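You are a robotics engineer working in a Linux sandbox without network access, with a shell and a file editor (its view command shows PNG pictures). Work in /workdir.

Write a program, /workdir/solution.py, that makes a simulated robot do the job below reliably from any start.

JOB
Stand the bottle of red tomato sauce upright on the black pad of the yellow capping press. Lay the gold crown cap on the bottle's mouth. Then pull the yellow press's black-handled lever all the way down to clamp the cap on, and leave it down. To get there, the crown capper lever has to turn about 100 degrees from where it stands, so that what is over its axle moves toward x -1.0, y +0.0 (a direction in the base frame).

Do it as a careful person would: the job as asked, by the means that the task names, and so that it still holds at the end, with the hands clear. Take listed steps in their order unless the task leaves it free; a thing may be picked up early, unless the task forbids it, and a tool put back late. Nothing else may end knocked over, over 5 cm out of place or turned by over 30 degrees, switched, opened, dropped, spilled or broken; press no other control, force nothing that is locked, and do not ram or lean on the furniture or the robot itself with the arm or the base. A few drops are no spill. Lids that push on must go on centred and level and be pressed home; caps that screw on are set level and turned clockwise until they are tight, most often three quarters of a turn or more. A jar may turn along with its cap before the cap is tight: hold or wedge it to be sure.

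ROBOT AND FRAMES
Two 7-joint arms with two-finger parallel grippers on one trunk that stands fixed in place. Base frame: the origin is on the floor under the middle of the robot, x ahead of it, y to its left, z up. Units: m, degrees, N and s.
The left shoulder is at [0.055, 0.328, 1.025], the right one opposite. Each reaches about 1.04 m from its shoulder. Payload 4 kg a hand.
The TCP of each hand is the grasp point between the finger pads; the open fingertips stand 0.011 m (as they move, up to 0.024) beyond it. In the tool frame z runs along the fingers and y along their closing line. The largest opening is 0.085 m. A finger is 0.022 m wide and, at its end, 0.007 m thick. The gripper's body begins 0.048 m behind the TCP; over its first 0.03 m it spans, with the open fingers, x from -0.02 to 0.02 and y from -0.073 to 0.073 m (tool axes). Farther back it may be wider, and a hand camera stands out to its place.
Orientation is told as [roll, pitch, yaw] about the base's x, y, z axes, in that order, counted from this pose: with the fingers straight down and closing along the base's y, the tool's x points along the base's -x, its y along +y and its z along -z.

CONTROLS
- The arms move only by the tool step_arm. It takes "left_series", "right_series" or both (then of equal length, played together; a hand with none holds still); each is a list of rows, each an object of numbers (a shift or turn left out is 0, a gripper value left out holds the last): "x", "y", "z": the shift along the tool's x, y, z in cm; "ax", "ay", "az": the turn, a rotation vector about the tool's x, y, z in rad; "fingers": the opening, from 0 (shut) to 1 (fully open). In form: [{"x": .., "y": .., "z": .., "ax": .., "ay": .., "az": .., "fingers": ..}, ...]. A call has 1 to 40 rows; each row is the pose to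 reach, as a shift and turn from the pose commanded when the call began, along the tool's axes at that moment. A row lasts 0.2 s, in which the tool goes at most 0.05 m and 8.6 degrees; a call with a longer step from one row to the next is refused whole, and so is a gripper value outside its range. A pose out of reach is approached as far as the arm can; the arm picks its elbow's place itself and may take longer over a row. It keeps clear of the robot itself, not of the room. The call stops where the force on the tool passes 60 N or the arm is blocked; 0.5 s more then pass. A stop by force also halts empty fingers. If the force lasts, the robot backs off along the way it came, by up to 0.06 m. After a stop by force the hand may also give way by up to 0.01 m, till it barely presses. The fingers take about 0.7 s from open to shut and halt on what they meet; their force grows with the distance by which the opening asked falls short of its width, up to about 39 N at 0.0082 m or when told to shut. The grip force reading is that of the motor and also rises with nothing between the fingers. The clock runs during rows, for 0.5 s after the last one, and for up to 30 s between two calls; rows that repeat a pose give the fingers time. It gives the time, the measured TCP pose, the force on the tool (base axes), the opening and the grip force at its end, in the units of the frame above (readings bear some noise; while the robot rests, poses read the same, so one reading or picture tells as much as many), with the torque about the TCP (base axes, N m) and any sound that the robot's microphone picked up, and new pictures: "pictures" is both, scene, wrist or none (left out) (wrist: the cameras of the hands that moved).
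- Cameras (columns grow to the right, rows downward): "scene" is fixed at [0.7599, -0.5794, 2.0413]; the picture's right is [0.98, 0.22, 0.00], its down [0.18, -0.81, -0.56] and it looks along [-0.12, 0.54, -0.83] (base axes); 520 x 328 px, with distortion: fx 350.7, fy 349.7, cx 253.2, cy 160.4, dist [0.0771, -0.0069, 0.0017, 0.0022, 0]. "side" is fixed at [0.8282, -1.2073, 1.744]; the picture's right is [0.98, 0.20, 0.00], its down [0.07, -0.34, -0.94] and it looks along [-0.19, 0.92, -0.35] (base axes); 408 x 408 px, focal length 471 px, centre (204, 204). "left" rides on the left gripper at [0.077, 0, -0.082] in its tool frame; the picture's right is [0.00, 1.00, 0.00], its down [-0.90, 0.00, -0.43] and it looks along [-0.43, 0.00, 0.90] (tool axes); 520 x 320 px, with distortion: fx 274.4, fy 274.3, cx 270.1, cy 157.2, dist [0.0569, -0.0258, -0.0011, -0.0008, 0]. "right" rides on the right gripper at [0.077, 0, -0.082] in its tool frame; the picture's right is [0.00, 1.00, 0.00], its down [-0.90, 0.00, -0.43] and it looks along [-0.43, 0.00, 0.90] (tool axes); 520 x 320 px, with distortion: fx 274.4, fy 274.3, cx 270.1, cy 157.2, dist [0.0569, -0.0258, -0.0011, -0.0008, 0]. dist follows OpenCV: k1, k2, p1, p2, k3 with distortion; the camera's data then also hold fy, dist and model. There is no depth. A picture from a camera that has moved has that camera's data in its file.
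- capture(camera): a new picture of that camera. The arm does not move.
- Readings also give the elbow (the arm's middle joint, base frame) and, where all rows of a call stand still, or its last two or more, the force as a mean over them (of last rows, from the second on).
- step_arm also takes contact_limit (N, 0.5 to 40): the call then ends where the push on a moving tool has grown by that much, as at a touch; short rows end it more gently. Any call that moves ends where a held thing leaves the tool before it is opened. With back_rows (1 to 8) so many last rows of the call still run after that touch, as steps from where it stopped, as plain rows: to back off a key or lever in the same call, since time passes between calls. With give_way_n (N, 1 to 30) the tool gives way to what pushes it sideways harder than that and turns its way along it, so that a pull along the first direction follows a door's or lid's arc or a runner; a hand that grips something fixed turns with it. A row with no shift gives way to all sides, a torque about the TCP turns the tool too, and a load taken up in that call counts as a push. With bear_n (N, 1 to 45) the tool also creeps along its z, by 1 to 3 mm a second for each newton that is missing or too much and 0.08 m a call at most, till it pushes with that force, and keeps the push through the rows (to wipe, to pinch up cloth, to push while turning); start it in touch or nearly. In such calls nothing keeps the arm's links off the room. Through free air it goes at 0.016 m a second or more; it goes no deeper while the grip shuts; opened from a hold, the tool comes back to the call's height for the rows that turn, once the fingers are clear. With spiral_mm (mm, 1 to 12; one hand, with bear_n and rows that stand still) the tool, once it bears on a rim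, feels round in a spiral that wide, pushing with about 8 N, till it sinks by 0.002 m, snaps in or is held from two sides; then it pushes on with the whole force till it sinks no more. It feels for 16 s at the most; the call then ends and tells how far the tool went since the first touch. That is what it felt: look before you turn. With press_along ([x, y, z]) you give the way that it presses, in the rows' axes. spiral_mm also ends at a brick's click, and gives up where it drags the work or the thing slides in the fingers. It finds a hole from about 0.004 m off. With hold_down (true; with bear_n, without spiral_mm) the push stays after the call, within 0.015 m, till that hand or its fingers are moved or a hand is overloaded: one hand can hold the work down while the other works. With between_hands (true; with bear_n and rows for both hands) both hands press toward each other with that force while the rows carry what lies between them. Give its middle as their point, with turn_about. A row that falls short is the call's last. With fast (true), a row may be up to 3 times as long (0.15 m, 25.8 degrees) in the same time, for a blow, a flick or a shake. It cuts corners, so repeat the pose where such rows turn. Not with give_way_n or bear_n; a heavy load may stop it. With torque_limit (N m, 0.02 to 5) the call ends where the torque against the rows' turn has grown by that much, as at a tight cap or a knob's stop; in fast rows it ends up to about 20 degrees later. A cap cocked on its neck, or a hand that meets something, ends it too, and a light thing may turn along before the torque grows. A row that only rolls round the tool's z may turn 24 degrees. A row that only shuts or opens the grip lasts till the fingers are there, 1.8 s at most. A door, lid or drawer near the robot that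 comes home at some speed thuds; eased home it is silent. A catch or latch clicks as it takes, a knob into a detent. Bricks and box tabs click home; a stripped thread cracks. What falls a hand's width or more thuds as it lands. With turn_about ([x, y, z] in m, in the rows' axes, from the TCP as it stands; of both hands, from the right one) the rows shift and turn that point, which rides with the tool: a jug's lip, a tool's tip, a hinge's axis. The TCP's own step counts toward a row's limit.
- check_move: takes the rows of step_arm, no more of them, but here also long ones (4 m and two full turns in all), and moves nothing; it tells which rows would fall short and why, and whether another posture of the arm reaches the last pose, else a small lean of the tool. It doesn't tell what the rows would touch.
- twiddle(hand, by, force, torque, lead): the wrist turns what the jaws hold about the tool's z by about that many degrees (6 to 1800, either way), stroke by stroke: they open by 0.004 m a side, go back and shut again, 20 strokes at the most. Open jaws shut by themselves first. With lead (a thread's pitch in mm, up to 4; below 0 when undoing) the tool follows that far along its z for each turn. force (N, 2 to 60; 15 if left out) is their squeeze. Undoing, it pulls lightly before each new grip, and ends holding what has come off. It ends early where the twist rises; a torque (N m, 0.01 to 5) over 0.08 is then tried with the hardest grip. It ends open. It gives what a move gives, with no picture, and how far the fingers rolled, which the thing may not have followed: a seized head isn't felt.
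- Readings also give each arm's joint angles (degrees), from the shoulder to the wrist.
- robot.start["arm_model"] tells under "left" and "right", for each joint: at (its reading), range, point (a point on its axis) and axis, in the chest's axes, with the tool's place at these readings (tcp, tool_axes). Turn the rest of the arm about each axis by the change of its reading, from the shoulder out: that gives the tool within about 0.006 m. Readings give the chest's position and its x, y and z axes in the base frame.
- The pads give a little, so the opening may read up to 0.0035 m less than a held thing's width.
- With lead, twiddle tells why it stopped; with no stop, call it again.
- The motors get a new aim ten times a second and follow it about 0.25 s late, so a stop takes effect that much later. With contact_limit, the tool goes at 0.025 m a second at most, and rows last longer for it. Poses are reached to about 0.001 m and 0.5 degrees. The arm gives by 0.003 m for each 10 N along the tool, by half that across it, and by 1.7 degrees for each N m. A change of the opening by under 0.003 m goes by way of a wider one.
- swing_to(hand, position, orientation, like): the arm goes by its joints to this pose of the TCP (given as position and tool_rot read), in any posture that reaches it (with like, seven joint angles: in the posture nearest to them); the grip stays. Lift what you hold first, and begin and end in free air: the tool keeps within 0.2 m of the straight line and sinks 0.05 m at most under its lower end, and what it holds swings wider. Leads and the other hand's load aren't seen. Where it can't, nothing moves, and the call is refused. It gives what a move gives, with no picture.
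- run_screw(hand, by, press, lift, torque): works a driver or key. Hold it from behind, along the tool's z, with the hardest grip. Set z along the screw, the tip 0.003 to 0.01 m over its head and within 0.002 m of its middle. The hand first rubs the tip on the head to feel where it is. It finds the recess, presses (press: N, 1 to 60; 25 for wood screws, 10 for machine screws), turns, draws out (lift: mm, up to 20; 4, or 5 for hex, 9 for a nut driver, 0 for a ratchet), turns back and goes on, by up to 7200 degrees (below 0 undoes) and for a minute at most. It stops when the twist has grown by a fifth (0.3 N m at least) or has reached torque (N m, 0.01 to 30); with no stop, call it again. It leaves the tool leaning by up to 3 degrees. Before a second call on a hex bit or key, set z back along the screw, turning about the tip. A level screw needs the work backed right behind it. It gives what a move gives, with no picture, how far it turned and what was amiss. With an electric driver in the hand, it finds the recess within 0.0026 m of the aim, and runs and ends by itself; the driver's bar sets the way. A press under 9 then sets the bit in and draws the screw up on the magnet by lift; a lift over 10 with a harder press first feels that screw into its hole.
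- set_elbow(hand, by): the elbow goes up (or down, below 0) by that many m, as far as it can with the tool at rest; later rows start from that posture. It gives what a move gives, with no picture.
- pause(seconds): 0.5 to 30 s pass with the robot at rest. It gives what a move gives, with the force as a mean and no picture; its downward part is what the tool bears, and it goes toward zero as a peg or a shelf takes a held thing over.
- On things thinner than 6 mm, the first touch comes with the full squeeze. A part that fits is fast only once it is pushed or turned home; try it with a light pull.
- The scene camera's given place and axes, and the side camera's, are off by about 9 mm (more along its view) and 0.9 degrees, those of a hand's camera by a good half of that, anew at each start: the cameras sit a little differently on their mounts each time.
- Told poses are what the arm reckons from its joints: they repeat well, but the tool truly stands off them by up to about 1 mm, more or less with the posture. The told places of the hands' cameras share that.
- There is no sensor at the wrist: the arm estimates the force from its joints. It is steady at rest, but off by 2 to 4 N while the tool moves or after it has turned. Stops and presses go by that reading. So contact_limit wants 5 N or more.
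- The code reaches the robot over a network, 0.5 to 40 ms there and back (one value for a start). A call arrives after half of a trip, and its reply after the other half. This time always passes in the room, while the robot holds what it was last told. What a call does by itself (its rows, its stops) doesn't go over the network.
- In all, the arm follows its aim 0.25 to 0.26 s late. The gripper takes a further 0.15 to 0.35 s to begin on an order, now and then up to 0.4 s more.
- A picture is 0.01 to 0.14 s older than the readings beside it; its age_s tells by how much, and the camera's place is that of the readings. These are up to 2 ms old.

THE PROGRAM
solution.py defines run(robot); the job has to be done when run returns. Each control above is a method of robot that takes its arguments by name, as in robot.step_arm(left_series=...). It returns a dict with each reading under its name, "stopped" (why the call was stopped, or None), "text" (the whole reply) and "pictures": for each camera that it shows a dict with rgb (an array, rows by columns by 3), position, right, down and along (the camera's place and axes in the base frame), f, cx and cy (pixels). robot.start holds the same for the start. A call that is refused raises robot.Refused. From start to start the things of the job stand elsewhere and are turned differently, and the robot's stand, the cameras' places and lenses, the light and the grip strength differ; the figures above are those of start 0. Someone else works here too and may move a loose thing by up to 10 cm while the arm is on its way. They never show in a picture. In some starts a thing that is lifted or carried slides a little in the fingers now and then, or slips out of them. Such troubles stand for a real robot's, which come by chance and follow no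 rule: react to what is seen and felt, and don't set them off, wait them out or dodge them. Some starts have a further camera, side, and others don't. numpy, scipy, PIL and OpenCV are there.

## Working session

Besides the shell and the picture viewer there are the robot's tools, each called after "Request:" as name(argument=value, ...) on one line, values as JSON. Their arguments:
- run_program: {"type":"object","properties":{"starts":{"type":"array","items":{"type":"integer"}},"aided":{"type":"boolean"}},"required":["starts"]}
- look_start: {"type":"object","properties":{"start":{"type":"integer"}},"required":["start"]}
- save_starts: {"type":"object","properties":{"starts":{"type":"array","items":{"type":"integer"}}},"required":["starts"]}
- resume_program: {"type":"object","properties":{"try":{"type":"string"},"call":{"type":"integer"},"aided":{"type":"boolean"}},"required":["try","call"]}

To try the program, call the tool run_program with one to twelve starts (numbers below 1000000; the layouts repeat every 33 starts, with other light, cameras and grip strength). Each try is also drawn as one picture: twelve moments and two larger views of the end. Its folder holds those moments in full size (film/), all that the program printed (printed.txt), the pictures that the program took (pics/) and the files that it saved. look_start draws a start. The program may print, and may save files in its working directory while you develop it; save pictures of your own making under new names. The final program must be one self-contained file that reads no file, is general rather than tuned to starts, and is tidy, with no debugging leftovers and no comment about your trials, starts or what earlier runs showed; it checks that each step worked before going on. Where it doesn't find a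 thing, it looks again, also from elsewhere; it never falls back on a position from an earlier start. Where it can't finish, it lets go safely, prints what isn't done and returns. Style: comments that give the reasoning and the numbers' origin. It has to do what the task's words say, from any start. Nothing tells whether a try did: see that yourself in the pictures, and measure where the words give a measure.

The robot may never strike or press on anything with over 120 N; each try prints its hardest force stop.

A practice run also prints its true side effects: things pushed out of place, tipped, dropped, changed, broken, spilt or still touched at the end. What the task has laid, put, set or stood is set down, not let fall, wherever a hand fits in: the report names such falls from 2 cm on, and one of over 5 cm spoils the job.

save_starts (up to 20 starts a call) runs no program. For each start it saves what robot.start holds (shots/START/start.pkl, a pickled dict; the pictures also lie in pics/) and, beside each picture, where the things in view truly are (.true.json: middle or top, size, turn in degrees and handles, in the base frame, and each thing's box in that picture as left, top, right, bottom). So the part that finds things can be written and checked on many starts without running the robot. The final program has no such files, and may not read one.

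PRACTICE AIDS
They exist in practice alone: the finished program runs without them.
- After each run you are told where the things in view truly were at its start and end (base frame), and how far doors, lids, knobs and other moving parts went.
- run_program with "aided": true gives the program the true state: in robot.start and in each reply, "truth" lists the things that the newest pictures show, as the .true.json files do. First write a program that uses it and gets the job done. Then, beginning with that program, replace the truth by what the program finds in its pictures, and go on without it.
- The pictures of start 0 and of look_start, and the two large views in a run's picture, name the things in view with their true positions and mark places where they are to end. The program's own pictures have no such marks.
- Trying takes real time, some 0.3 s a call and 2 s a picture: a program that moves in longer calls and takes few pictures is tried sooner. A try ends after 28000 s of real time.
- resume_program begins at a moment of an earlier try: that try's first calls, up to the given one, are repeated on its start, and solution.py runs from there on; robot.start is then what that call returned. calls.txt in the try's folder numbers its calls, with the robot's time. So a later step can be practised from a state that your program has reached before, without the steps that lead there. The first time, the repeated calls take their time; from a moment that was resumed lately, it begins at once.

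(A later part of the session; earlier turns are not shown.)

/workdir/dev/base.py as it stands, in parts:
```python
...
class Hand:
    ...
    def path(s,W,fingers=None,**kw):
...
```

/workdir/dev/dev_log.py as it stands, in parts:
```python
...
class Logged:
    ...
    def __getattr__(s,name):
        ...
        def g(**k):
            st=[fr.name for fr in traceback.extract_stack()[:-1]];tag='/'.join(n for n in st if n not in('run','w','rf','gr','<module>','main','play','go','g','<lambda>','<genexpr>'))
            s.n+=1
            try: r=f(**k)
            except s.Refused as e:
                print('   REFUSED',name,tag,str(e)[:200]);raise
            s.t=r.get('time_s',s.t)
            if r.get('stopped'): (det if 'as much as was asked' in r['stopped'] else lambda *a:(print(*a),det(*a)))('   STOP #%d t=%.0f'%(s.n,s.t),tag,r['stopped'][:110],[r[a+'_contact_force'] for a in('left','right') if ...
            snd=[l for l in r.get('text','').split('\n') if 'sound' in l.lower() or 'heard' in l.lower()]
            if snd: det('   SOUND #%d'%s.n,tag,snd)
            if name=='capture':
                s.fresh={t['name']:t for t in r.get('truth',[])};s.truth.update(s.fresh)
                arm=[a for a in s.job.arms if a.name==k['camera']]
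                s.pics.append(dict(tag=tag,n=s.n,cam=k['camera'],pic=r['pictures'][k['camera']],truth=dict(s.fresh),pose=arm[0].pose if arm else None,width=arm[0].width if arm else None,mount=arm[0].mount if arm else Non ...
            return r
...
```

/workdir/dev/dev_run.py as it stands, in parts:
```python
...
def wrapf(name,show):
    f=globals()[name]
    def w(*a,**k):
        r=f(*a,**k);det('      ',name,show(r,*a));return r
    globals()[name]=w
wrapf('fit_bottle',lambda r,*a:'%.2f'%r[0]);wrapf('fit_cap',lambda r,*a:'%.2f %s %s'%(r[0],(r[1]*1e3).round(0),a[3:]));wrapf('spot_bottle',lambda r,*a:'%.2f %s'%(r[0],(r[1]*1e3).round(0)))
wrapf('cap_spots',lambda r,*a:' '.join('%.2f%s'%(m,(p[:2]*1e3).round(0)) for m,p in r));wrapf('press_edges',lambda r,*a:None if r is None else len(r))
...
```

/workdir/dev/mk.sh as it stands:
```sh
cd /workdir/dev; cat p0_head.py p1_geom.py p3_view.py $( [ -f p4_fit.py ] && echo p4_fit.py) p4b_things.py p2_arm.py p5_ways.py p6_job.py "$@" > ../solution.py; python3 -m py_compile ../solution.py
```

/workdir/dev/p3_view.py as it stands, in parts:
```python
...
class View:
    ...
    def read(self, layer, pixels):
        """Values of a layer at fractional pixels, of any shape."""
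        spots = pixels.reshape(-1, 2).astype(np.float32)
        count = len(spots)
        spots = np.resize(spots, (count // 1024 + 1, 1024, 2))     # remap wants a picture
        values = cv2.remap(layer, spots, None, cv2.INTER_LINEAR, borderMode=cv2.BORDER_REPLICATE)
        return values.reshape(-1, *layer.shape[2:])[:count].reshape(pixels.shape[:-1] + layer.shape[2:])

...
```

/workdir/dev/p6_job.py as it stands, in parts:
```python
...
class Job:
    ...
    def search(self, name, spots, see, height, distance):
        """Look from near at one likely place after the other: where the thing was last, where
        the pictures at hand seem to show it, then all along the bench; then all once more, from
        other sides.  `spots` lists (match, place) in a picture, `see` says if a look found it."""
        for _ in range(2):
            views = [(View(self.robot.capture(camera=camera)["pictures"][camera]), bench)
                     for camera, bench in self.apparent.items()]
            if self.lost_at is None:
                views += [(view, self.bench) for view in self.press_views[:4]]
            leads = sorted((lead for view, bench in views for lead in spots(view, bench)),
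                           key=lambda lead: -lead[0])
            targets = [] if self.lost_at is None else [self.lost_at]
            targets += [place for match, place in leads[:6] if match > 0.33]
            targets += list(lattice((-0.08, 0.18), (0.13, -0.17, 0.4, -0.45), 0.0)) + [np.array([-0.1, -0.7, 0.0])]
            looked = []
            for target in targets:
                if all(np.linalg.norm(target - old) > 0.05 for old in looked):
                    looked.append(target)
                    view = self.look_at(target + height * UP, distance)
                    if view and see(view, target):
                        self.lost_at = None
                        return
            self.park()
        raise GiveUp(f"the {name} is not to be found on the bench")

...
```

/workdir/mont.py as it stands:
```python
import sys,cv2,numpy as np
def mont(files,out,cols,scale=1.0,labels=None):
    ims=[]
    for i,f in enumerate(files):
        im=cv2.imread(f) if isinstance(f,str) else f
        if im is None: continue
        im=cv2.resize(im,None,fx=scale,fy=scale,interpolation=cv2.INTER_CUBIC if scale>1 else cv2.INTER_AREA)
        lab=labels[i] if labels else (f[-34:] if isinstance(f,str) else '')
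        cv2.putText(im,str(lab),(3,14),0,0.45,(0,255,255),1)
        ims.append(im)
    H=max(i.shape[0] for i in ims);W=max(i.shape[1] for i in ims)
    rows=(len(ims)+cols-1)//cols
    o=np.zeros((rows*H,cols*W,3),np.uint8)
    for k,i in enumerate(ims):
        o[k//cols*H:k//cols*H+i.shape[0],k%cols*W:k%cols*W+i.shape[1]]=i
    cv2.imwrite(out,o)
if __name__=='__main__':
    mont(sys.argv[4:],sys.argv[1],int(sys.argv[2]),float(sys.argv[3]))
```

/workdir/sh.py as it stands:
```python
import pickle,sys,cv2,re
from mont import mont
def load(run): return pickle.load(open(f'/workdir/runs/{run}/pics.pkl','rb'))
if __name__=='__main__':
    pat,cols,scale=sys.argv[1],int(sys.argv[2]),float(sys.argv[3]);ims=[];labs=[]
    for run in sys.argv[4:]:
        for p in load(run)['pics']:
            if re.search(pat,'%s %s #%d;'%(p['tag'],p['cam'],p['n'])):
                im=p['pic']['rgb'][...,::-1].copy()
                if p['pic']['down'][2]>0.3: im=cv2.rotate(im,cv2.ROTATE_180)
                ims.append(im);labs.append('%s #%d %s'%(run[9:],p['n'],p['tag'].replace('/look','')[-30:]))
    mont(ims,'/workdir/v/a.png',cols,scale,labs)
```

```bash
cd /workdir; cat runs/014_start0/detail.txt | cut -c1-170; python3 sh.py 'right #' 4 0.7 014_start0
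```

```text
       press_edges 227
       press_edges 288
       press_edges 280
       press_edges 252
#16 t=24 calibrate right True [-0.9 -0.2  0. ] (0.9s)
       spot_bottle 0.64 [ -17. -182.    0.]
       spot_bottle 0.85 [ -25. -182.    0.]
       spot_bottle 0.83 [   0. -192.    0.]
       spot_bottle 0.29 [-92. 361.   0.]
       spot_bottle 0.62 [  -6. -203.    0.]
       spot_bottle 0.41 [  -4. -196.    0.]
#20 t=28 begin_work ('right', 149) (0.4s)
#21 t=28 look_at  (0.5s)
       spot_bottle 0.77 [ -10. -187.    0.]
#21 t=28 search_bottle true [ -13. -192.   -0.] tilt 0 err [3.  4.5 0. ] (1.2s)
#28 t=42 begin_work ('right', 212) (2.7s)
       fit_bottle 0.72
#29 t=42 measure_bottle [ -12.9 -192.4    0. ] true [ -13. -192.   -0.] tilt 0 err [ 0.1 -0.4  0. ] (0.0s)
       fit_bottle 0.54
#31 t=44 measure_bottle [ -13.5 -192.     0. ] true [ -13. -192.   -0.] tilt 0 err [-0.5 -0.   0. ] (0.0s)
#32 t=47 approach [-3.5 -4.5  0. ] (0.1s)
       force [-0.5 -1.3 -0.5] 0.0851
       grip 0.0605
       force [-2.7 -0.4 -5.6] 0.0605
       force [ 0.2 -1.1 -6.4] 0.0605
       force [-2.5 -1.8 -6.5] 0.0605
       force [-1.4 -1.3 -5.9] 0.0605
       force [-0.6 -0.1 -6.6] 0.0605
       force [-0.6 -2.3 -5.4] 0.0605
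       force [-2.1 -0.2 -4.2] 0.0605
       force [-2.6 -1.1 -5.6] 0.0605
   STOP #51 t=70 _run_module_as_main/_run_code/stand_bottle/carry_bottle/set_down/shift stopped in row 10 (right hand): the force on the tool changed by as much as was as
   STOP #52 t=72 _run_module_as_main/_run_code/stand_bottle/carry_bottle/set_down/shift stopped in row 1 (right hand): the force on the tool changed by as much as was ask
       fit_bottle 0.66
#55 t=75 measure_bottle [ 1.4 -0.1 10. ] true [ 0.  0. 10.] tilt 0 err [ 1.4 -0.1  0. ] (0.0s)
#55 t=75 carry_bottle  (0.1s)
       cap_spots 0.52[-54.  20.] 0.44[-86. 328.] 0.44[142. 300.]
       cap_spots 0.52[46. 48.] 0.35[46. 88.] 0.34[-58.  16.]
       cap_spots 0.37[-94. 324.] 0.24[-30.  48.] 0.21[130. -12.]
       cap_spots 0.31[-94. 324.] 0.29[-14.  52.] 0.27[-62. -32.]
       cap_spots 0.48[-94. 328.] 0.24[-18.  52.] 0.24[ 14. -52.]
       cap_spots 0.40[-98. 320.] 0.30[-14.  52.] 0.29[-66.  32.]
#61 t=85 begin_work ('right', 100) (0.6s)
#62 t=85 look_at  (0.7s)
       fit_cap 0.30 [-66.  33.  10.] (False,)
       fit_cap 0.30 [-65.   7.  10.] (True,)
       cap_spots 0.37[58. 52.] 0.36[-10.  52.] 0.27[ 14. -52.]
       fit_cap 0.15 [66. 47. 10.] (False,)
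       fit_cap 0.29 [62. 49. 10.] (True,)
       fit_cap 0.19 [-10.  48.  12.] (False,)
       fit_cap 0.20 [ 1. 49. 10.] (True,)
       fit_cap 0.00 [-11. -43.  32.] (False,)
       fit_cap 0.32 [  3. -48.  10.] (True,)
#62 t=85 measure_cap None  true [-93. 322.   0.] tilt 0 (0.3s)
#64 t=89 begin_work ('right', 92) (0.3s)
#65 t=89 look_at  (0.4s)
       fit_cap 0.16 [58. 55. 10.] (False,)
       fit_cap 0.30 [37. 35.  8.] (True,)
       cap_spots 0.31[ 18. -72.] 0.29[ -2. -52.] 0.24[10. 56.]
       fit_cap 0.23 [ 23. -70.  -3.] (False,)
       fit_cap 0.16 [  0. -59.   1.] (True,)
       fit_cap 0.25 [ -4. -49.  11.] (False,)
       fit_cap 0.23 [ -1. -69.  10.] (True,)
       fit_cap 0.29 [20. 58.  9.] (False,)
       fit_cap 0.33 [ 8. 57.  9.] (True,)
#65 t=89 measure_cap None  true [-93. 322.   0.] tilt 0 (0.3s)
#67 t=93 begin_work ('right', 136) (0.5s)
#68 t=93 look_at  (0.6s)
       fit_cap 0.70 [-93. 321.   1.] (False,)
       fit_cap 0.47 [-95. 323.  -1.] (True,)
#68 t=93 measure_cap [-93.5 321.3   0. ]  true [-93. 322.   0.] tilt 0 err [-0.5 -0.7 -0. ] (0.0s)
#70 t=98 begin_work ('right', 122) (1.2s)
       fit_cap 0.74 [-93. 321.   1.] (False,)
       fit_cap 0.46 [-93. 319.  -1.] (True,)
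#71 t=98 measure_cap [-93.4 321.5   0. ]  true [-93. 322.   0.] tilt 0 err [-0.4 -0.5 -0. ] (0.0s)
       fit_cap 0.88 [-93. 321.   0.] (False,)
       fit_cap 0.38 [-95. 319.   0.] (True,)
#73 t=100 measure_cap [-93.3 321.5   0. ]  true [-93. 322.   0.] tilt 0 err [-0.3 -0.5 -0. ] (0.0s)
#74 t=101 approach [0.1 0.2 0. ] (0.1s)
       grip 0.0307
#78 t=108 carry_cap True w=0.0304 (0.0s)
#79 t=111 carry_cap True w=0.0304 (0.0s)
#81 t=112 carry_cap True w=0.0304 (0.0s)
       fit_cap 0.61 [  4.  -0. 229.] (False,)
       fit_cap 0.30 [ -3.   0. 230.] (True,)
#85 t=117 measure_cap [  4.2  -0.3 230. ]  true [  3.   0. 230.] tilt 0 err [ 1.2 -0.3  0. ] (0.0s)
#86 t=118 put_cap_on  (0.1s)
#93 t=135 begin_work ('right', 4) (0.7s)
       grip 0.0294
       grip 0.0291
#103 t=155 pull_lever  (0.7s)
#107 t=163 begin_work ('right', 4) (0.2s)
       grip 0.0
   STOP #110 t=177 _run_module_as_main/_run_code/press_lever stopped in row 37 (right hand): the force on the tool changed by as much as was asked; the commanded pose now
   pressed to 103.6 [-1.7 -2.   1.3] stopped in row 37 (right hand): the force on the tool change
#113 t=180 press_lever  (0.2s)
```

View /workdir/runs/014_start0/film.png

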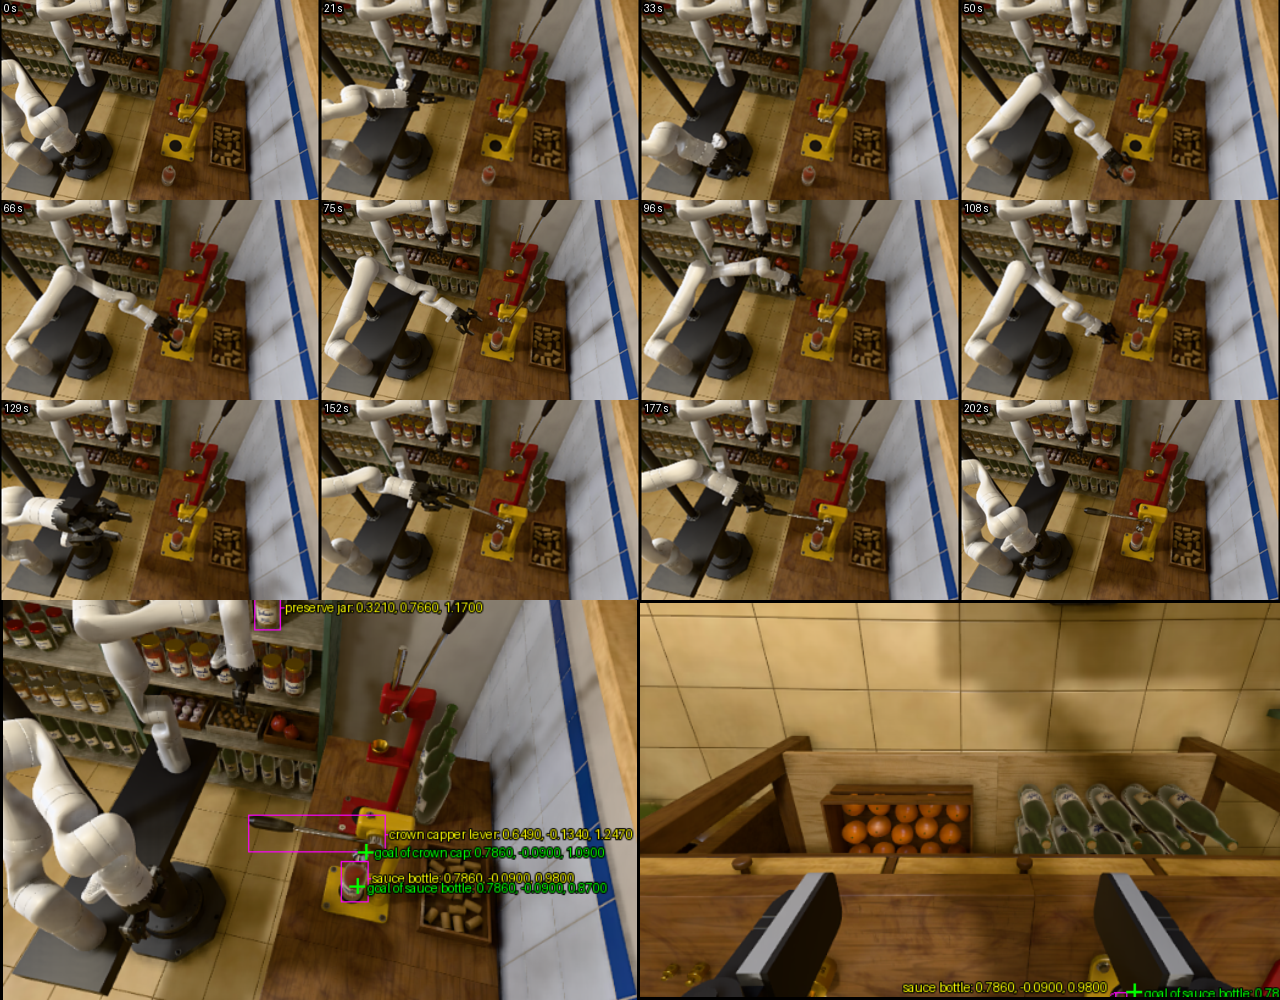

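```bash
cd /workdir/dev; python3 - <<'E'
def sub(f,a,b):
    s=open(f).read();assert s.count(a)==1,(f,a,s.count(a));open(f,'w').write(s.replace(a,b))
sub('p6_job.py','''            leads = sorted((lead for view, bench in views for lead in spots(view, bench)),
                           key=lambda lead: -lead[0])
            targets = [] if self.lost_at is None else [self.lost_at]
            targets += [place for match, place in leads[:6] if match > 0.33]
''','''            leads = [lead for view, bench in views for lead in spots(view, bench) if lead[0] > 0.3]
            votes = [sum(match ** 2 for match, other in leads if np.linalg.norm(other - place) < 0.02)
                     for _, place in leads]
            targets = [] if self.lost_at is None else [self.lost_at]
            targets += [leads[i][1] for i in np.argsort(votes)[::-1][:10]]
''')
sub('dev_log.py',"not in('run',","not in('run','_run_module_as_main','_run_code',")
sub('dev_run.py',"wrapf('fit_bottle',lambda r,*a:'%.2f'%r[0]);wrapf('fit_cap',lambda r,*a:'%.2f %s %s'%(r[0],(r[1]*1e3).round(0),a[3:]));","wrapf('fit_bottle',lambda r,*a:'%.2f'%r[0]);wrapf('fit_cap',lambda r,*a:'%.2f %s %s'%(r[0],(r[1]*1e3).round(1),'F' if a[3] else ''));")
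E
sh mk.sh dev_log.py dev_run.py
cat > /workdir/rs.py <<'E'
import sys,re,glob,os
# one-line summaries of runs
for pat in sys.argv[1:]:
  for d in sorted(glob.glob('/workdir/runs/%s*'%pat),key=lambda d:(d.split('_')[0],int(d.split('start')[-1]))):
    if not os.path.exists(d+'/detail.txt'): continue
    L=open(d+'/detail.txt').read().split('\n');o=[];prev=''
    for i,l in enumerate(L):
        l=re.sub(r'\s+',' ',l).replace('[ ','[')
        if ' calibrate ' in l: o.append('cal'+l.split('calibrate ')[1][0]+re.search(r'\[.*\]|None',l).group(0))
        if ' look_at' in l: o.append('L')
        if ' approach None' in l: o.append('APP!')
        if 'measure_bottle' in l or 'measure_cap' in l: prev=l
        if 'measure_bottle None' in l: o.append('b?')
        if 'measure_cap None' in l: o.append('c?')
        if 'carry_bottle (' in l or 'put_cap_on (' in l:
            m=re.search(r'true (\[.*?\])',prev);e=re.search(r'err (\[.*?\])',prev)
            o.append(('B' if 'bottle' in l.split('(')[0] else 'C')+(m.group(1).replace('.','') if m else '?')+'e'+(e.group(1) if e else ''))
        if 'carry_cap False' in l: o.append('DROP')
        if 'slide_cap (' in l: o.append('SLIDE')
        if 'turn_cap_over (' in l: o.append('TURN')
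        if 'pressed to' in l: o.append('P'+l.split()[2])
        if 'STOP' in l and 'as much as' not in l: o.append('STOP!')
        if 'SOUND' in l: o.append('snd')
    print(os.path.basename(d).replace('start',''),' '.join(o),'|',open(d+'/printed.txt').read().strip()[-160:].replace('\n',' / '))
E
```

```text
(no output)
```

Request:
run_program(starts=[1,2,3,4,5,6,7,8], aided=true)

```text
start 1: the program ran to its end; ended at 269 s after 153 calls; force stops 0; side effects: none; picture: runs/015_start1/film.png
truly, at the start (base frame, m): sauce bottle middle [0.616, -0.115, 0.97], turned 1.0 degrees; capper bottle stand top [0.81, -0.089, 0.87], turned -135.0 degrees; crown cap middle [0.889, 0.22, 0.863], turned 128.0 degrees; first sauce bottle mouth top [0.616, -0.115, 1.08], turned 1.0 degrees; crown capper lever middle [0.817, -0.158, 1.407], turned to 0.0 degrees (shut 0.0, open 105.0); brass weight middle [0.45, -0.379, 0.891], turned -135.0 degrees; brass weight middle [0.4, -0.429, 0.883], turned -135.0 degrees; brass weight middle [0.361, -0.467, 0.878], turned -135.0 degrees; brass weight middle [0.33, -0.499, 0.874], turned -135.0 degrees; brass weight middle [0.301, -0.528, 0.871], turned -135.0 degrees; left balance pan middle [0.581, -0.602, 0.966], slid to 0.0 (shut 0.0, open 0.02); bottling bench label drawer middle [0.369, -0.496, 0.752], slid to 0.0 (shut 0.0, open 0.234); balance beam middle [0.493, -0.691, 0.934], turned to 0.0 degrees (shut 0.0, open 8.0); soap block middle [0.188, -0.626, 0.879], turned -55.0 degrees
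truly, at the end (base frame, m): sauce bottle middle [0.81, -0.088, 0.98], turned -14.0 degrees; capper bottle stand top [0.81, -0.089, 0.87], turned -135.0 degrees; first sauce bottle mouth top [0.81, -0.088, 1.09], turned -14.0 degrees; crown capper lever middle [0.683, -0.024, 1.247], turned to 103.2 degrees (shut 0.0, open 105.0); brass weight middle [0.45, -0.379, 0.891], turned -135.0 degrees; brass weight middle [0.4, -0.429, 0.883], turned -135.0 degrees; brass weight middle [0.361, -0.467, 0.878], turned -135.0 degrees; brass weight middle [0.33, -0.499, 0.874], turned -135.0 degrees; brass weight middle [0.301, -0.528, 0.871], turned -135.0 degrees; left balance pan middle [0.581, -0.602, 0.966], slid to 0.0 (shut 0.0, open 0.02); bottling bench label drawer middle [0.369, -0.496, 0.752], slid to 0.0 (shut 0.0, open 0.234); balance beam middle [0.493, -0.691, 0.934], turned to 0.0 degrees (shut 0.0, open 8.0)
truly, parts that move: crown capper lever turns from 0 (shut) to 105 (open) degrees: 0 at the start, 0 to 103.5 on the way, 103.2 at the end; left balance pan slides from 0 (shut) to 20 (open) mm: 0 at the start, 0 to 0 on the way, 0 at the end; bottling bench label drawer slides from 0 (shut) to 234 (open) mm: 0 at the start, 0 to 0 on the way, 0 at the end; balance beam turns from 0 (shut) to 8 (open) degrees: 0 at the start, 0 to 0 on the way, 0 at the end; crown capper ram slides from 0 (shut) to 88 (open) mm: 0 at the start, 0 to 86.7 on the way, 86.5 at the end; bottle corker ram slides from 0 (shut) to 100 (open) mm: 0 at the start, 0 to 0 on the way, 0 at the end; bottle corker lever turns from 0 (shut) to 105 (open) degrees: 0 at the start, 0 to 0 on the way, 0 at the end; bottling bench cap drawer slides from 0 (shut) to 234 (open) mm: 0 at the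 start, 0 to 0 on the way, 0 at the end
   REFUSED step_arm press_lever 45 is not a number from 0.5 to 40
Not done: pull the lever down (45 is not a number from 0.5 to 40).
calls 153 cpu 10

start 2: the program ran to its end; ended at 220 s after 142 calls; force stops 0; side effects: none; picture: runs/015_start2/film.png
truly, at the start (base frame, m): sauce bottle middle [0.686, 0.206, 0.97], turned -82.0 degrees; capper bottle stand top [0.586, 0.56, 0.87], turned -90.0 degrees; crown cap middle [0.445, 0.683, 0.863], turned 130.0 degrees; first sauce bottle mouth top [0.686, 0.206, 1.08], turned -82.0 degrees; crown capper lever middle [0.64, 0.516, 1.407], turned to 0.0 degrees (shut 0.0, open 105.0); soap block middle [0.526, -0.26, 0.879], turned -10.0 degrees; crown capper ram middle [0.586, 0.56, 1.243], slid to 0.0 (shut 0.0, open 0.088); brass weight middle [0.486, -0.15, 0.868], turned -90.0 degrees; brass weight middle [0.536, 0.1, 0.891], turned -90.0 degrees; brass weight middle [0.536, -0.11, 0.871], turned -90.0 degrees; brass weight middle [0.536, -0.07, 0.874], turned -90.0 degrees; bottling bench cap drawer middle [0.561, 0.4, 0.752], slid to 0.0 (shut 0.0, open 0.234); brass weight middle [0.536, 0.03, 0.883], turned -90.0 degrees; brass weight middle [0.536, -0.025, 0.878], turned -90.0 degrees
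truly, at the end (base frame, m): sauce bottle middle [0.585, 0.56, 0.98], turned -57.0 degrees; crown cap middle [-29.3, 38.45, -99.997], turned 109.0 degrees; first sauce bottle mouth top [0.585, 0.56, 1.09], turned -57.0 degrees; crown capper lever middle [0.449, 0.516, 1.247], turned to 103.2 degrees (shut 0.0, open 105.0); soap block middle [0.526, -0.26, 0.879], turned -10.0 degrees; crown capper ram middle [0.586, 0.56, 1.156], slid to 0.0865 (shut 0.0, open 0.088); brass weight middle [0.486, -0.15, 0.868], turned -90.0 degrees; brass weight middle [0.536, 0.1, 0.891], turned -90.0 degrees; brass weight middle [0.536, -0.11, 0.871], turned -90.0 degrees; brass weight middle [0.536, -0.07, 0.874], turned -90.0 degrees; bottling bench cap drawer middle [0.561, 0.4, 0.752], slid to 0.0 (shut 0.0, open 0.234); brass weight middle [0.536, 0.03, 0.883], turned -90.0 degrees; brass weight middle [0.536, -0.025, 0.878], turned -90.0 degrees
truly, parts that move: crown capper lever turns from 0 (shut) to 105 (open) degrees: 0 at the start, 0 to 103.3 on the way, 103.2 at the end; crown capper ram slides from 0 (shut) to 88 (open) mm: 0 at the start, 0 to 86.5 on the way, 86.5 at the end; bottling bench cap drawer slides from 0 (shut) to 234 (open) mm: 0 at the start, 0 to 0 on the way, 0 at the end; bottle corker ram slides from 0 (shut) to 100 (open) mm: 0 at the start, 0 to 0 on the way, 0 at the end; left balance pan slides from 0 (shut) to 20 (open) mm: 0 at the start, 0 to 0 on the way, 0 at the end; wine tap turns from 0 (shut) to 90 (open) degrees: 0 at the start, 0 to 0 on the way, 0 at the end; balance beam turns from 0 (shut) to 8 (open) degrees: 0 at the start, 0 to 0 on the way, 0 at the end; bottling bench label drawer slides from 0 (shut) to 234 (open) mm: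 0 at the start, 0 to 0 on the way, 0 at the end
calls 142 cpu 9

start 3: the program ran to its end; ended at 248 s after 153 calls; force stops 0; side effects: none; picture: runs/015_start3/film.png
truly, at the start (base frame, m): sauce bottle middle [0.898, -0.204, 0.97], turned -88.0 degrees; capper bottle stand top [0.736, -0.04, 0.87], turned -90.0 degrees; crown cap middle [0.887, 0.147, 0.863], turned 157.0 degrees; first sauce bottle mouth top [0.898, -0.204, 1.08], turned -88.0 degrees; crown capper lever middle [0.79, -0.084, 1.407], turned to 0.0 degrees (shut 0.0, open 105.0); brass weight middle [0.686, -0.5, 0.891], turned -90.0 degrees
truly, at the end (base frame, m): sauce bottle middle [0.734, -0.04, 0.98], turned -88.0 degrees; capper bottle stand top [0.736, -0.04, 0.87], turned -90.0 degrees; crown cap middle [-29.15, 37.85, -99.997], turned 138.0 degrees; first sauce bottle mouth top [0.734, -0.04, 1.09], turned -88.0 degrees; crown capper lever middle [0.599, -0.084, 1.247], turned to 103.2 degrees (shut 0.0, open 105.0); brass weight middle [0.686, -0.5, 0.891], turned -90.0 degrees
truly, parts that move: crown capper lever turns from 0 (shut) to 105 (open) degrees: 0 at the start, 0 to 103.3 on the way, 103.2 at the end; crown capper ram slides from 0 (shut) to 88 (open) mm: 0 at the start, 0 to 86.5 on the way, 86.5 at the end; bottle corker ram slides from 0 (shut) to 100 (open) mm: 0 at the start, 0 to 0 on the way, 0 at the end; bottling bench cap drawer slides from 0 (shut) to 234 (open) mm: 0 at the start, 0 to 0 on the way, 0 at the end; bottle corker lever turns from 0 (shut) to 105 (open) degrees: 0 at the start, 0 to 0 on the way, 0 at the end; bottling bench cork drawer slides from 0 (shut) to 234 (open) mm: 0 at the start,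 0 to 0 on the way, 0 at the end; left balance pan slides from 0 (shut) to 20 (open) mm: 0 at the start, 0 to 0 on the way, 0 at the end
calls 153 cpu 9

start 4: the program ran to its end; ended at 181 s after 112 calls; force stops 0; side effects: none; picture: runs/015_start4/film.png
truly, at the start (base frame, m): sauce bottle middle [0.534, 0.455, 0.97], turned 71.0 degrees; capper bottle stand top [0.586, 0.56, 0.87], turned -90.0 degrees; crown cap middle [0.464, 0.62, 0.863], turned -11.0 degrees; first sauce bottle mouth top [0.534, 0.455, 1.08], turned 71.0 degrees; crown capper lever middle [0.64, 0.516, 1.407], turned to 0.0 degrees (shut 0.0, open 105.0); soap block middle [0.526, -0.26, 0.879], turned -10.0 degrees; brass weight middle [0.486, -0.15, 0.868], turned -90.0 degrees; brass weight middle [0.536, -0.11, 0.871], turned -90.0 degrees; brass weight middle [0.536, -0.07, 0.874], turned -90.0 degrees; brass weight middle [0.536, -0.025, 0.878], turned -90.0 degrees; crown capper ram middle [0.586, 0.56, 1.243], slid to 0.0 (shut 0.0, open 0.088)
truly, at the end (base frame, m): sauce bottle middle [0.587, 0.56, 0.98], turned 71.0 degrees; capper bottle stand top [0.586, 0.56, 0.87], turned -90.0 degrees; first sauce bottle mouth top [0.587, 0.56, 1.09], turned 71.0 degrees; crown capper lever middle [0.449, 0.516, 1.247], turned to 103.2 degrees (shut 0.0, open 105.0); soap block middle [0.526, -0.26, 0.879], turned -10.0 degrees; brass weight middle [0.486, -0.15, 0.868], turned -90.0 degrees; brass weight middle [0.536, -0.11, 0.871], turned -90.0 degrees; brass weight middle [0.536, -0.07, 0.874], turned -90.0 degrees; brass weight middle [0.536, -0.025, 0.878], turned -90.0 degrees; crown capper ram middle [0.586, 0.56, 1.156], slid to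 0.0865 (shut 0.0, open 0.088)
truly, parts that move: crown capper lever turns from 0 (shut) to 105 (open) degrees: 0 at the start, 0 to 103.3 on the way, 103.2 at the end; crown capper ram slides from 0 (shut) to 88 (open) mm: 0 at the start, 0 to 86.5 on the way, 86.5 at the end; bottle corker ram slides from 0 (shut) to 100 (open) mm: 0 at the start, 0 to 0 on the way, 0 at the end; bottling bench cork drawer slides from 0 (shut) to 234 (open) mm: 0 at the start, 0 to 0 on the way, 0 at the end; bottle corker lever turns from 0 (shut) to 105 (open) degrees: 0 at the start, 0 to 0 on the way, 0 at the end; bottling bench cap drawer slides from 0 (shut) to 234 (open) mm: 0 at the start, 0 to 0 on the way, 0 at the end
calls 112 cpu 8

start 5: the program ran to its end; ended at 186 s after 118 calls; force stops 0; side effects: none; picture: runs/015_start5/film.png
truly, at the start (base frame, m): sauce bottle middle [0.761, -0.257, 0.97], turned 28.0 degrees; capper bottle stand top [0.786, 0.11, 0.87], turned -90.0 degrees; crown cap middle [0.893, 0.221, 0.863], turned -53.0 degrees; first sauce bottle mouth top [0.761, -0.257, 1.08], turned 28.0 degrees; crown capper lever middle [0.84, 0.066, 1.407], turned to 0.0 degrees (shut 0.0, open 105.0); brass weight middle [0.736, -0.35, 0.891], turned -90.0 degrees; brass weight middle [0.736, -0.42, 0.883], turned -90.0 degrees
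truly, at the end (base frame, m): sauce bottle middle [0.787, 0.11, 0.98], turned 28.0 degrees; capper bottle stand top [0.786, 0.11, 0.87], turned -90.0 degrees; crown cap middle [-29.1, 38.0, -99.997], turned -41.0 degrees; first sauce bottle mouth top [0.787, 0.11, 1.09], turned 28.0 degrees; crown capper lever middle [0.649, 0.066, 1.247], turned to 103.2 degrees (shut 0.0, open 105.0); brass weight middle [0.736, -0.35, 0.891], turned -90.0 degrees; brass weight middle [0.736, -0.42, 0.883], turned -90.0 degrees
truly, parts that move: crown capper lever turns from 0 (shut) to 105 (open) degrees: 0 at the start, 0 to 103.3 on the way, 103.2 at the end; bottle corker ram slides from 0 (shut) to 100 (open) mm: 0 at the start, 0 to 0 on the way, 0 at the end; crown capper ram slides from 0 (shut) to 88 (open) mm: 0 at the start, 0 to 86.5 on the way, 86.5 at the end; bottling bench cap drawer slides from 0 (shut) to 234 (open) mm: 0 at the start, 0 to 0 on the way, 0 at the end; bottle corker lever turns from 0 (shut) to 105 (open) degrees: 0 at the start, 0 to 0 on the way, 0 at the end; bottling bench cork drawer slides from 0 (shut) to 234 (open) mm: 0 at the start, 0 to 0 on the way, 0 at the end; bottling bench label drawer slides from 0 (shut) to 234 (open) mm: 0 at the start, 0 to 0 on the way, 0 at the end; left balance pan slides from 0 (shut) to 20 (open) mm: 0 at the start, 0 to 0 on the way, 0 at the end
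calls 118 cpu 9

start 6: the program ran to its end; ended at 273 s after 193 calls; force stops 0; side effects: none; picture: runs/015_start6/film.png
truly, at the start (base frame, m): sauce bottle middle [0.296, -0.565, 0.97], turned -39.0 degrees; capper bottle stand top [0.56, -0.686, 0.87], turned 180.0 degrees; crown cap middle [0.498, -0.556, 0.863], turned 174.0 degrees; first sauce bottle mouth top [0.296, -0.565, 1.08], turned -39.0 degrees; crown capper lever middle [0.516, -0.74, 1.407], turned to 0.0 degrees (shut 0.0, open 105.0); brass weight middle [0.1, -0.636, 0.891], turned 180.0 degrees; brass weight middle [0.03, -0.636, 0.883], turned -180.0 degrees; left balance pan middle [0.035, -0.886, 0.966], slid to 0.0 (shut 0.0, open 0.02); brass weight middle [-0.025, -0.636, 0.878], turned 180.0 degrees; brass weight middle [-0.07, -0.636, 0.874], turned 180.0 degrees; balance beam middle [-0.09, -0.887, 0.934], turned to 0.0 degrees (shut 0.0, open 8.0); crown capper ram middle [0.56, -0.686, 1.243], slid to 0.0 (shut 0.0, open 0.088); bottling bench label drawer middle [-0.04, -0.661, 0.752], slid to 0.0 (shut 0.0, open 0.234); bottling bench cap drawer middle [0.4, -0.661, 0.752], slid to 0.0 (shut 0.0, open 0.234)
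truly, at the end (base frame, m): sauce bottle middle [0.56, -0.685, 0.98], turned -16.0 degrees; capper bottle stand top [0.56, -0.686, 0.87], turned 180.0 degrees; crown cap middle [0.56, -0.688, 1.093], turned 164.0 degrees; first sauce bottle mouth top [0.56, -0.685, 1.09], turned -16.0 degrees; crown capper lever middle [0.516, -0.74, 1.407], turned to 0.0 degrees (shut 0.0, open 105.0); brass weight middle [0.1, -0.636, 0.891], turned 180.0 degrees; brass weight middle [0.03, -0.636, 0.883], turned -180.0 degrees; left balance pan middle [0.035, -0.886, 0.966], slid to 0.0 (shut 0.0, open 0.02); brass weight middle [-0.025, -0.636, 0.878], turned 180.0 degrees; brass weight middle [-0.07, -0.636, 0.874], turned 180.0 degrees; balance beam middle [-0.09, -0.887, 0.934], turned to 0.0 degrees (shut 0.0, open 8.0); crown capper ram middle [0.56, -0.686, 1.243], slid to 0.0 (shut 0.0, open 0.088); bottling bench label drawer middle [-0.04, -0.661, 0.752], slid to 0.0 (shut 0.0, open 0.234); bottling bench cap drawer middle [0.4, -0.661, 0.752], slid to 0.0 (shut 0.0, open 0.234)
truly, parts that move: crown capper lever turns from 0 (shut) to 105 (open) degrees: 0 at the start, 0 to 0 on the way, 0 at the end; left balance pan slides from 0 (shut) to 20 (open) mm: 0 at the start, 0 to 0 on the way, 0 at the end; balance beam turns from 0 (shut) to 8 (open) degrees: 0 at the start, 0 to 0 on the way, 0 at the end; crown capper ram slides from 0 (shut) to 88 (open) mm: 0 at the start, 0 to 0 on the way, 0 at the end; bottling bench label drawer slides from 0 (shut) to 234 (open) mm: 0 at the start, 0 to 0 on the way, 0 at the end; bottling bench cap drawer slides from 0 (shut) to 234 (open) mm: 0 at the start, 0 to 0 on the way, 0 at the end; bottle corker ram slides from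 0 (shut) to 100 (open) mm: 0 at the start, 0 to 0 on the way, 0 at the end; bottle corker lever turns from 0 (shut) to 105 (open) degrees: 0 at the start, 0 to 0 on the way, 0 at the end
Not done: lay the cap on its mouth; pull the lever down (no arm finds a clear way for the cap).
calls 193 cpu 18

start 7: the program ran to its end; ended at 242 s after 156 calls; force stops 0; side effects: none; picture: runs/015_start7/film.png
truly, at the start (base frame, m): sauce bottle middle [0.591, -0.317, 0.97], turned -135.0 degrees; capper bottle stand top [0.846, -0.054, 0.87], turned -135.0 degrees; crown cap middle [0.86, 0.076, 0.863], turned -97.0 degrees; first sauce bottle mouth top [0.591, -0.317, 1.08], turned -135.0 degrees; crown capper lever middle [0.852, -0.123, 1.407], turned to 0.0 degrees (shut 0.0, open 105.0); brass weight middle [0.436, -0.393, 0.883], turned -135.0 degrees; brass weight middle [0.485, -0.344, 0.891], turned -135.0 degrees; brass weight middle [0.397, -0.432, 0.878], turned -135.0 degrees; brass weight middle [0.365, -0.464, 0.874], turned -135.0 degrees; brass weight middle [0.337, -0.492, 0.871], turned -135.0 degrees; brass weight middle [0.273, -0.485, 0.868], turned -135.0 degrees; left balance pan middle [0.616, -0.566, 0.966], slid to 0.0 (shut 0.0, open 0.02); soap block middle [0.223, -0.591, 0.879], turned -55.0 degrees; bottling bench label drawer middle [0.404, -0.46, 0.752], slid to 0.0 (shut 0.0, open 0.234); balance beam middle [0.528, -0.655, 0.934], turned to 0.0 degrees (shut 0.0, open 8.0); right balance pan middle [0.439, -0.743, 0.966], slid to 0.0 (shut 0.0, open 0.02)
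truly, at the end (base frame, m): sauce bottle middle [0.846, -0.053, 0.98], turned -121.0 degrees; capper bottle stand top [0.846, -0.054, 0.87], turned -135.0 degrees; crown cap middle [6.505, 47.871, -99.997], turned -113.0 degrees; first sauce bottle mouth top [0.846, -0.053, 1.09], turned -121.0 degrees; crown capper lever middle [0.718, 0.012, 1.247], turned to 103.2 degrees (shut 0.0, open 105.0); brass weight middle [0.436, -0.393, 0.883], turned -135.0 degrees; brass weight middle [0.485, -0.344, 0.891], turned -135.0 degrees; brass weight middle [0.397, -0.432, 0.878], turned -135.0 degrees; brass weight middle [0.365, -0.464, 0.874], turned -135.0 degrees; brass weight middle [0.337, -0.492, 0.871], turned -135.0 degrees; brass weight middle [0.273, -0.485, 0.868], turned -135.0 degrees; left balance pan middle [0.616, -0.566, 0.966], slid to 0.0 (shut 0.0, open 0.02); soap block middle [0.223, -0.591, 0.879], turned -55.0 degrees; bottling bench label drawer middle [0.404, -0.46, 0.752], slid to 0.0 (shut 0.0, open 0.234); balance beam middle [0.528, -0.655, 0.934], turned to 0.0 degrees (shut 0.0, open 8.0); right balance pan middle [0.439, -0.743, 0.966], slid to 0.0 (shut 0.0, open 0.02)
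truly, parts that move: crown capper lever turns from 0 (shut) to 105 (open) degrees: 0 at the start, 0 to 103.3 on the way, 103.2 at the end; left balance pan slides from 0 (shut) to 20 (open) mm: 0 at the start, 0 to 0 on the way, 0 at the end; bottling bench label drawer slides from 0 (shut) to 234 (open) mm: 0 at the start, 0 to 0 on the way, 0 at the end; balance beam turns from 0 (shut) to 8 (open) degrees: 0 at the start, 0 to 0 on the way, 0 at the end; right balance pan slides from 0 (shut) to 20 (open) mm: 0 at the start, 0 to 0 on the way, 0 at the end; crown capper ram slides from 0 (shut) to 88 (open) mm: 0 at the start, 0 to 86.5 on the way, 86.5 at the end; bottle corker ram slides from 0 (shut) to 100 (open) mm: 0 at the start, 0 to 0 on the way, 0 at the end; bottle corker lever turns from 0 (shut) to 105 (open) degrees: 0 at the start, 0 to 0 on the way, 0 at the end
calls 156 cpu 9

start 8: the program ran to its end; ended at 201 s after 132 calls; force stops 0; side effects: none; picture: runs/015_start8/film.png
truly, at the start (base frame, m): sauce bottle middle [0.655, 0.267, 0.97], turned -153.0 degrees; capper bottle stand top [0.586, 0.61, 0.87], turned -90.0 degrees; crown cap middle [0.437, 0.594, 0.863], turned -100.0 degrees; first sauce bottle mouth top [0.655, 0.267, 1.08], turned -153.0 degrees; crown capper lever middle [0.64, 0.566, 1.407], turned to 0.0 degrees (shut 0.0, open 105.0); soap block middle [0.526, -0.21, 0.879], turned -10.0 degrees; brass weight middle [0.536, 0.15, 0.891], turned -90.0 degrees; crown capper ram middle [0.586, 0.61, 1.243], slid to 0.0 (shut 0.0, open 0.088); brass weight middle [0.486, -0.1, 0.868], turned -90.0 degrees; brass weight middle [0.536, 0.08, 0.883], turned -90.0 degrees; brass weight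 middle [0.536, -0.06, 0.871], turned -90.0 degrees; brass weight middle [0.536, 0.025, 0.878], turned -90.0 degrees; bottling bench cap drawer middle [0.561, 0.45, 0.752], slid to 0.0 (shut 0.0, open 0.234); brass weight middle [0.536, -0.02, 0.874], turned -90.0 degrees
truly, at the end (base frame, m): sauce bottle middle [0.589, 0.609, 0.98], turned -138.0 degrees; crown cap middle [-29.3, 38.5, -99.997], turned -90.0 degrees; first sauce bottle mouth top [0.589, 0.609, 1.09], turned -138.0 degrees; crown capper lever middle [0.449, 0.566, 1.247], turned to 103.2 degrees (shut 0.0, open 105.0); wine tap middle [0.579, -0.55, 1.118], turned to 0.0 degrees (shut 0.0, open 90.0); soap block middle [0.526, -0.21, 0.879], turned -10.0 degrees; crown capper ram middle [0.586, 0.61, 1.156], slid to 0.0865 (shut 0.0, open 0.088); brass weight middle [0.536, 0.15, 0.891], turned -90.0 degrees; brass weight middle [0.486, -0.1, 0.868], turned -90.0 degrees; brass weight middle [0.536, 0.08, 0.883], turned -90.0 degrees; brass weight middle [0.536, -0.06, 0.871], turned -90.0 degrees; brass weight middle [0.536, 0.025, 0.878], turned -90.0 degrees; bottling bench cap drawer middle [0.561, 0.45, 0.752], slid to 0.0 (shut 0.0, open 0.234); brass weight middle [0.536, -0.02, 0.874], turned -90.0 degrees
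truly, parts that move: crown capper lever turns from 0 (shut) to 105 (open) degrees: 0 at the start, 0 to 103.3 on the way, 103.2 at the end; crown capper ram slides from 0 (shut) to 88 (open) mm: 0 at the start, 0 to 86.5 on the way, 86.5 at the end; bottling bench cap drawer slides from 0 (shut) to 234 (open) mm: 0 at the start, 0 to 0 on the way, 0 at the end; wine tap turns from 0 (shut) to 90 (open) degrees: 0 at the start, 0 to 0 on the way, 0 at the end; left balance pan slides from 0 (shut) to 20 (open) mm: 0 at the start, 0 to 0 on the way, 0 at the end; balance beam turns from 0 (shut) to 8 (open) degrees: 0 at the start, 0 to 0 on the way, 0 at the end; bottling bench label drawer slides from 0 (shut) to 234 (open) mm: 0 at the start, 0 to 0 on the way, 0 at the end; bottling bench cork drawer slides from 0 (shut) to 234 (open) mm: 0 at the start, 0 to 0 on the way, 0 at the end
calls 132 cpu 12
```

```bash
cd /workdir; python3 rs.py 015; grep -A3 'pull_lever' runs/015_start1/detail.txt | cut -c1-200; tail -12 runs/015_start1/detail.txt | cut -c1-200; sed -n '/carry_bottle (/,$p' runs/015_start6/detail.txt | grep -v 'cap_spots\|grip 0\|begin_w\|carry_cap True'| cut -c1-140
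```

```text
015_1 calr[0.5 0.1 0. ] L APP! B[-1 1 10]e[0.8 0.3 0. ] L call[1.2 -0.8 0.1] c? C[4 2 230]e L P104.4 | REFUSED step_arm press_lever 45 is not a number from 0.5 to 40 / Not done: pull the lever down (45 is not a number from 0.5 to 40). / calls 153 cpu 10
015_2 call[-0.5 -0.4 0. ] L B[-3 1 10]e[-1.2 -0.1 0. ] B[-1 0 10]e[1.6 -0.2 0. ] L C[-1 -1 230]e[1. -0.1 0. ] P103.6 | calls 142 cpu 9
015_3 calr[-0.1 -0.8 -0.1] L B[-2 0 10]e[0.9 1. 0. ] L call[-0.2 1. 0. ] C[0 2 230]e[0.4 -0.5 0. ] P103.6 | calls 153 cpu 9
015_4 call[1.2 0. -0.3] L B[1 0 10]e[0.1 -0.5 0. ] L C[2 -1 230]e[-0.6 0.8 0. ] P103.6 | calls 112 cpu 8
015_5 call[2. -0.8 -0.2] L APP! B[1 0 10]e[-0.1 -2.4 0. ] L C[2 -4 230]e[-0.8 0.4 0. ] P103.4 | calls 118 cpu 9
015_6 calr[-0.1 1.2 -360.1] L B[2 -13 10]e[0.9 0.3 0. ] B[-1 -0 10]e[1.3 0.2 0. ] L C[2 0 230]e[2.7 -0.4 0. ] c? APP! L c? L c? L c? L c? L c? L c? L c? L L L c? L c? L c? L c? L c? L c? L | Not done: lay the cap on its mouth; pull the lever down (no arm finds a clear way for the cap). / calls 193 cpu 18
015_7 calr[-0.8 0.4 -0.2] L B[-1 1 10]e[1. 0.2 0. ] L DROP L C[2 2 230]e[-2.2 -2.2 0. ] call[-0.5 0.9 -0.3] P103.3 | calls 156 cpu 9
015_8 call[-1.6 -0.9 -0.2] L APP! b? APP! L B[3 -1 10]e[-0.9 -0.7 0. ] L C[4 -2 230]e[-0.5 0.1 0. ] P103.6 | calls 132 cpu 12
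#132 t=217 pull_lever  (0.4s)
#137 t=228 begin_work ('left', 5) (0.2s)
       grip 0.0
   pressed to 104.4 [ 0.3 -3.5 28.5] None
       fit_cap 0.78 [ -0.3   1.3 229.3] 
       fit_cap 0.65 [ -4.4   1.2 229.1] F
#120 t=191 measure_cap [ -0.3   1.3 230. ]  true [  4.   2. 230.] tilt 0 err [-3.8 -0.8  0. ] (0.0s)
#122 t=197 begin_work ('left', 9) (0.3s)
       grip 0.0295
       grip 0.0295
#132 t=217 pull_lever  (0.4s)
#137 t=228 begin_work ('left', 5) (0.2s)
       grip 0.0
   pressed to 104.4 [ 0.3 -3.5 28.5] None
#145 t=249 begin_work ('left', 5) (0.2s)
       grip 0.0
```

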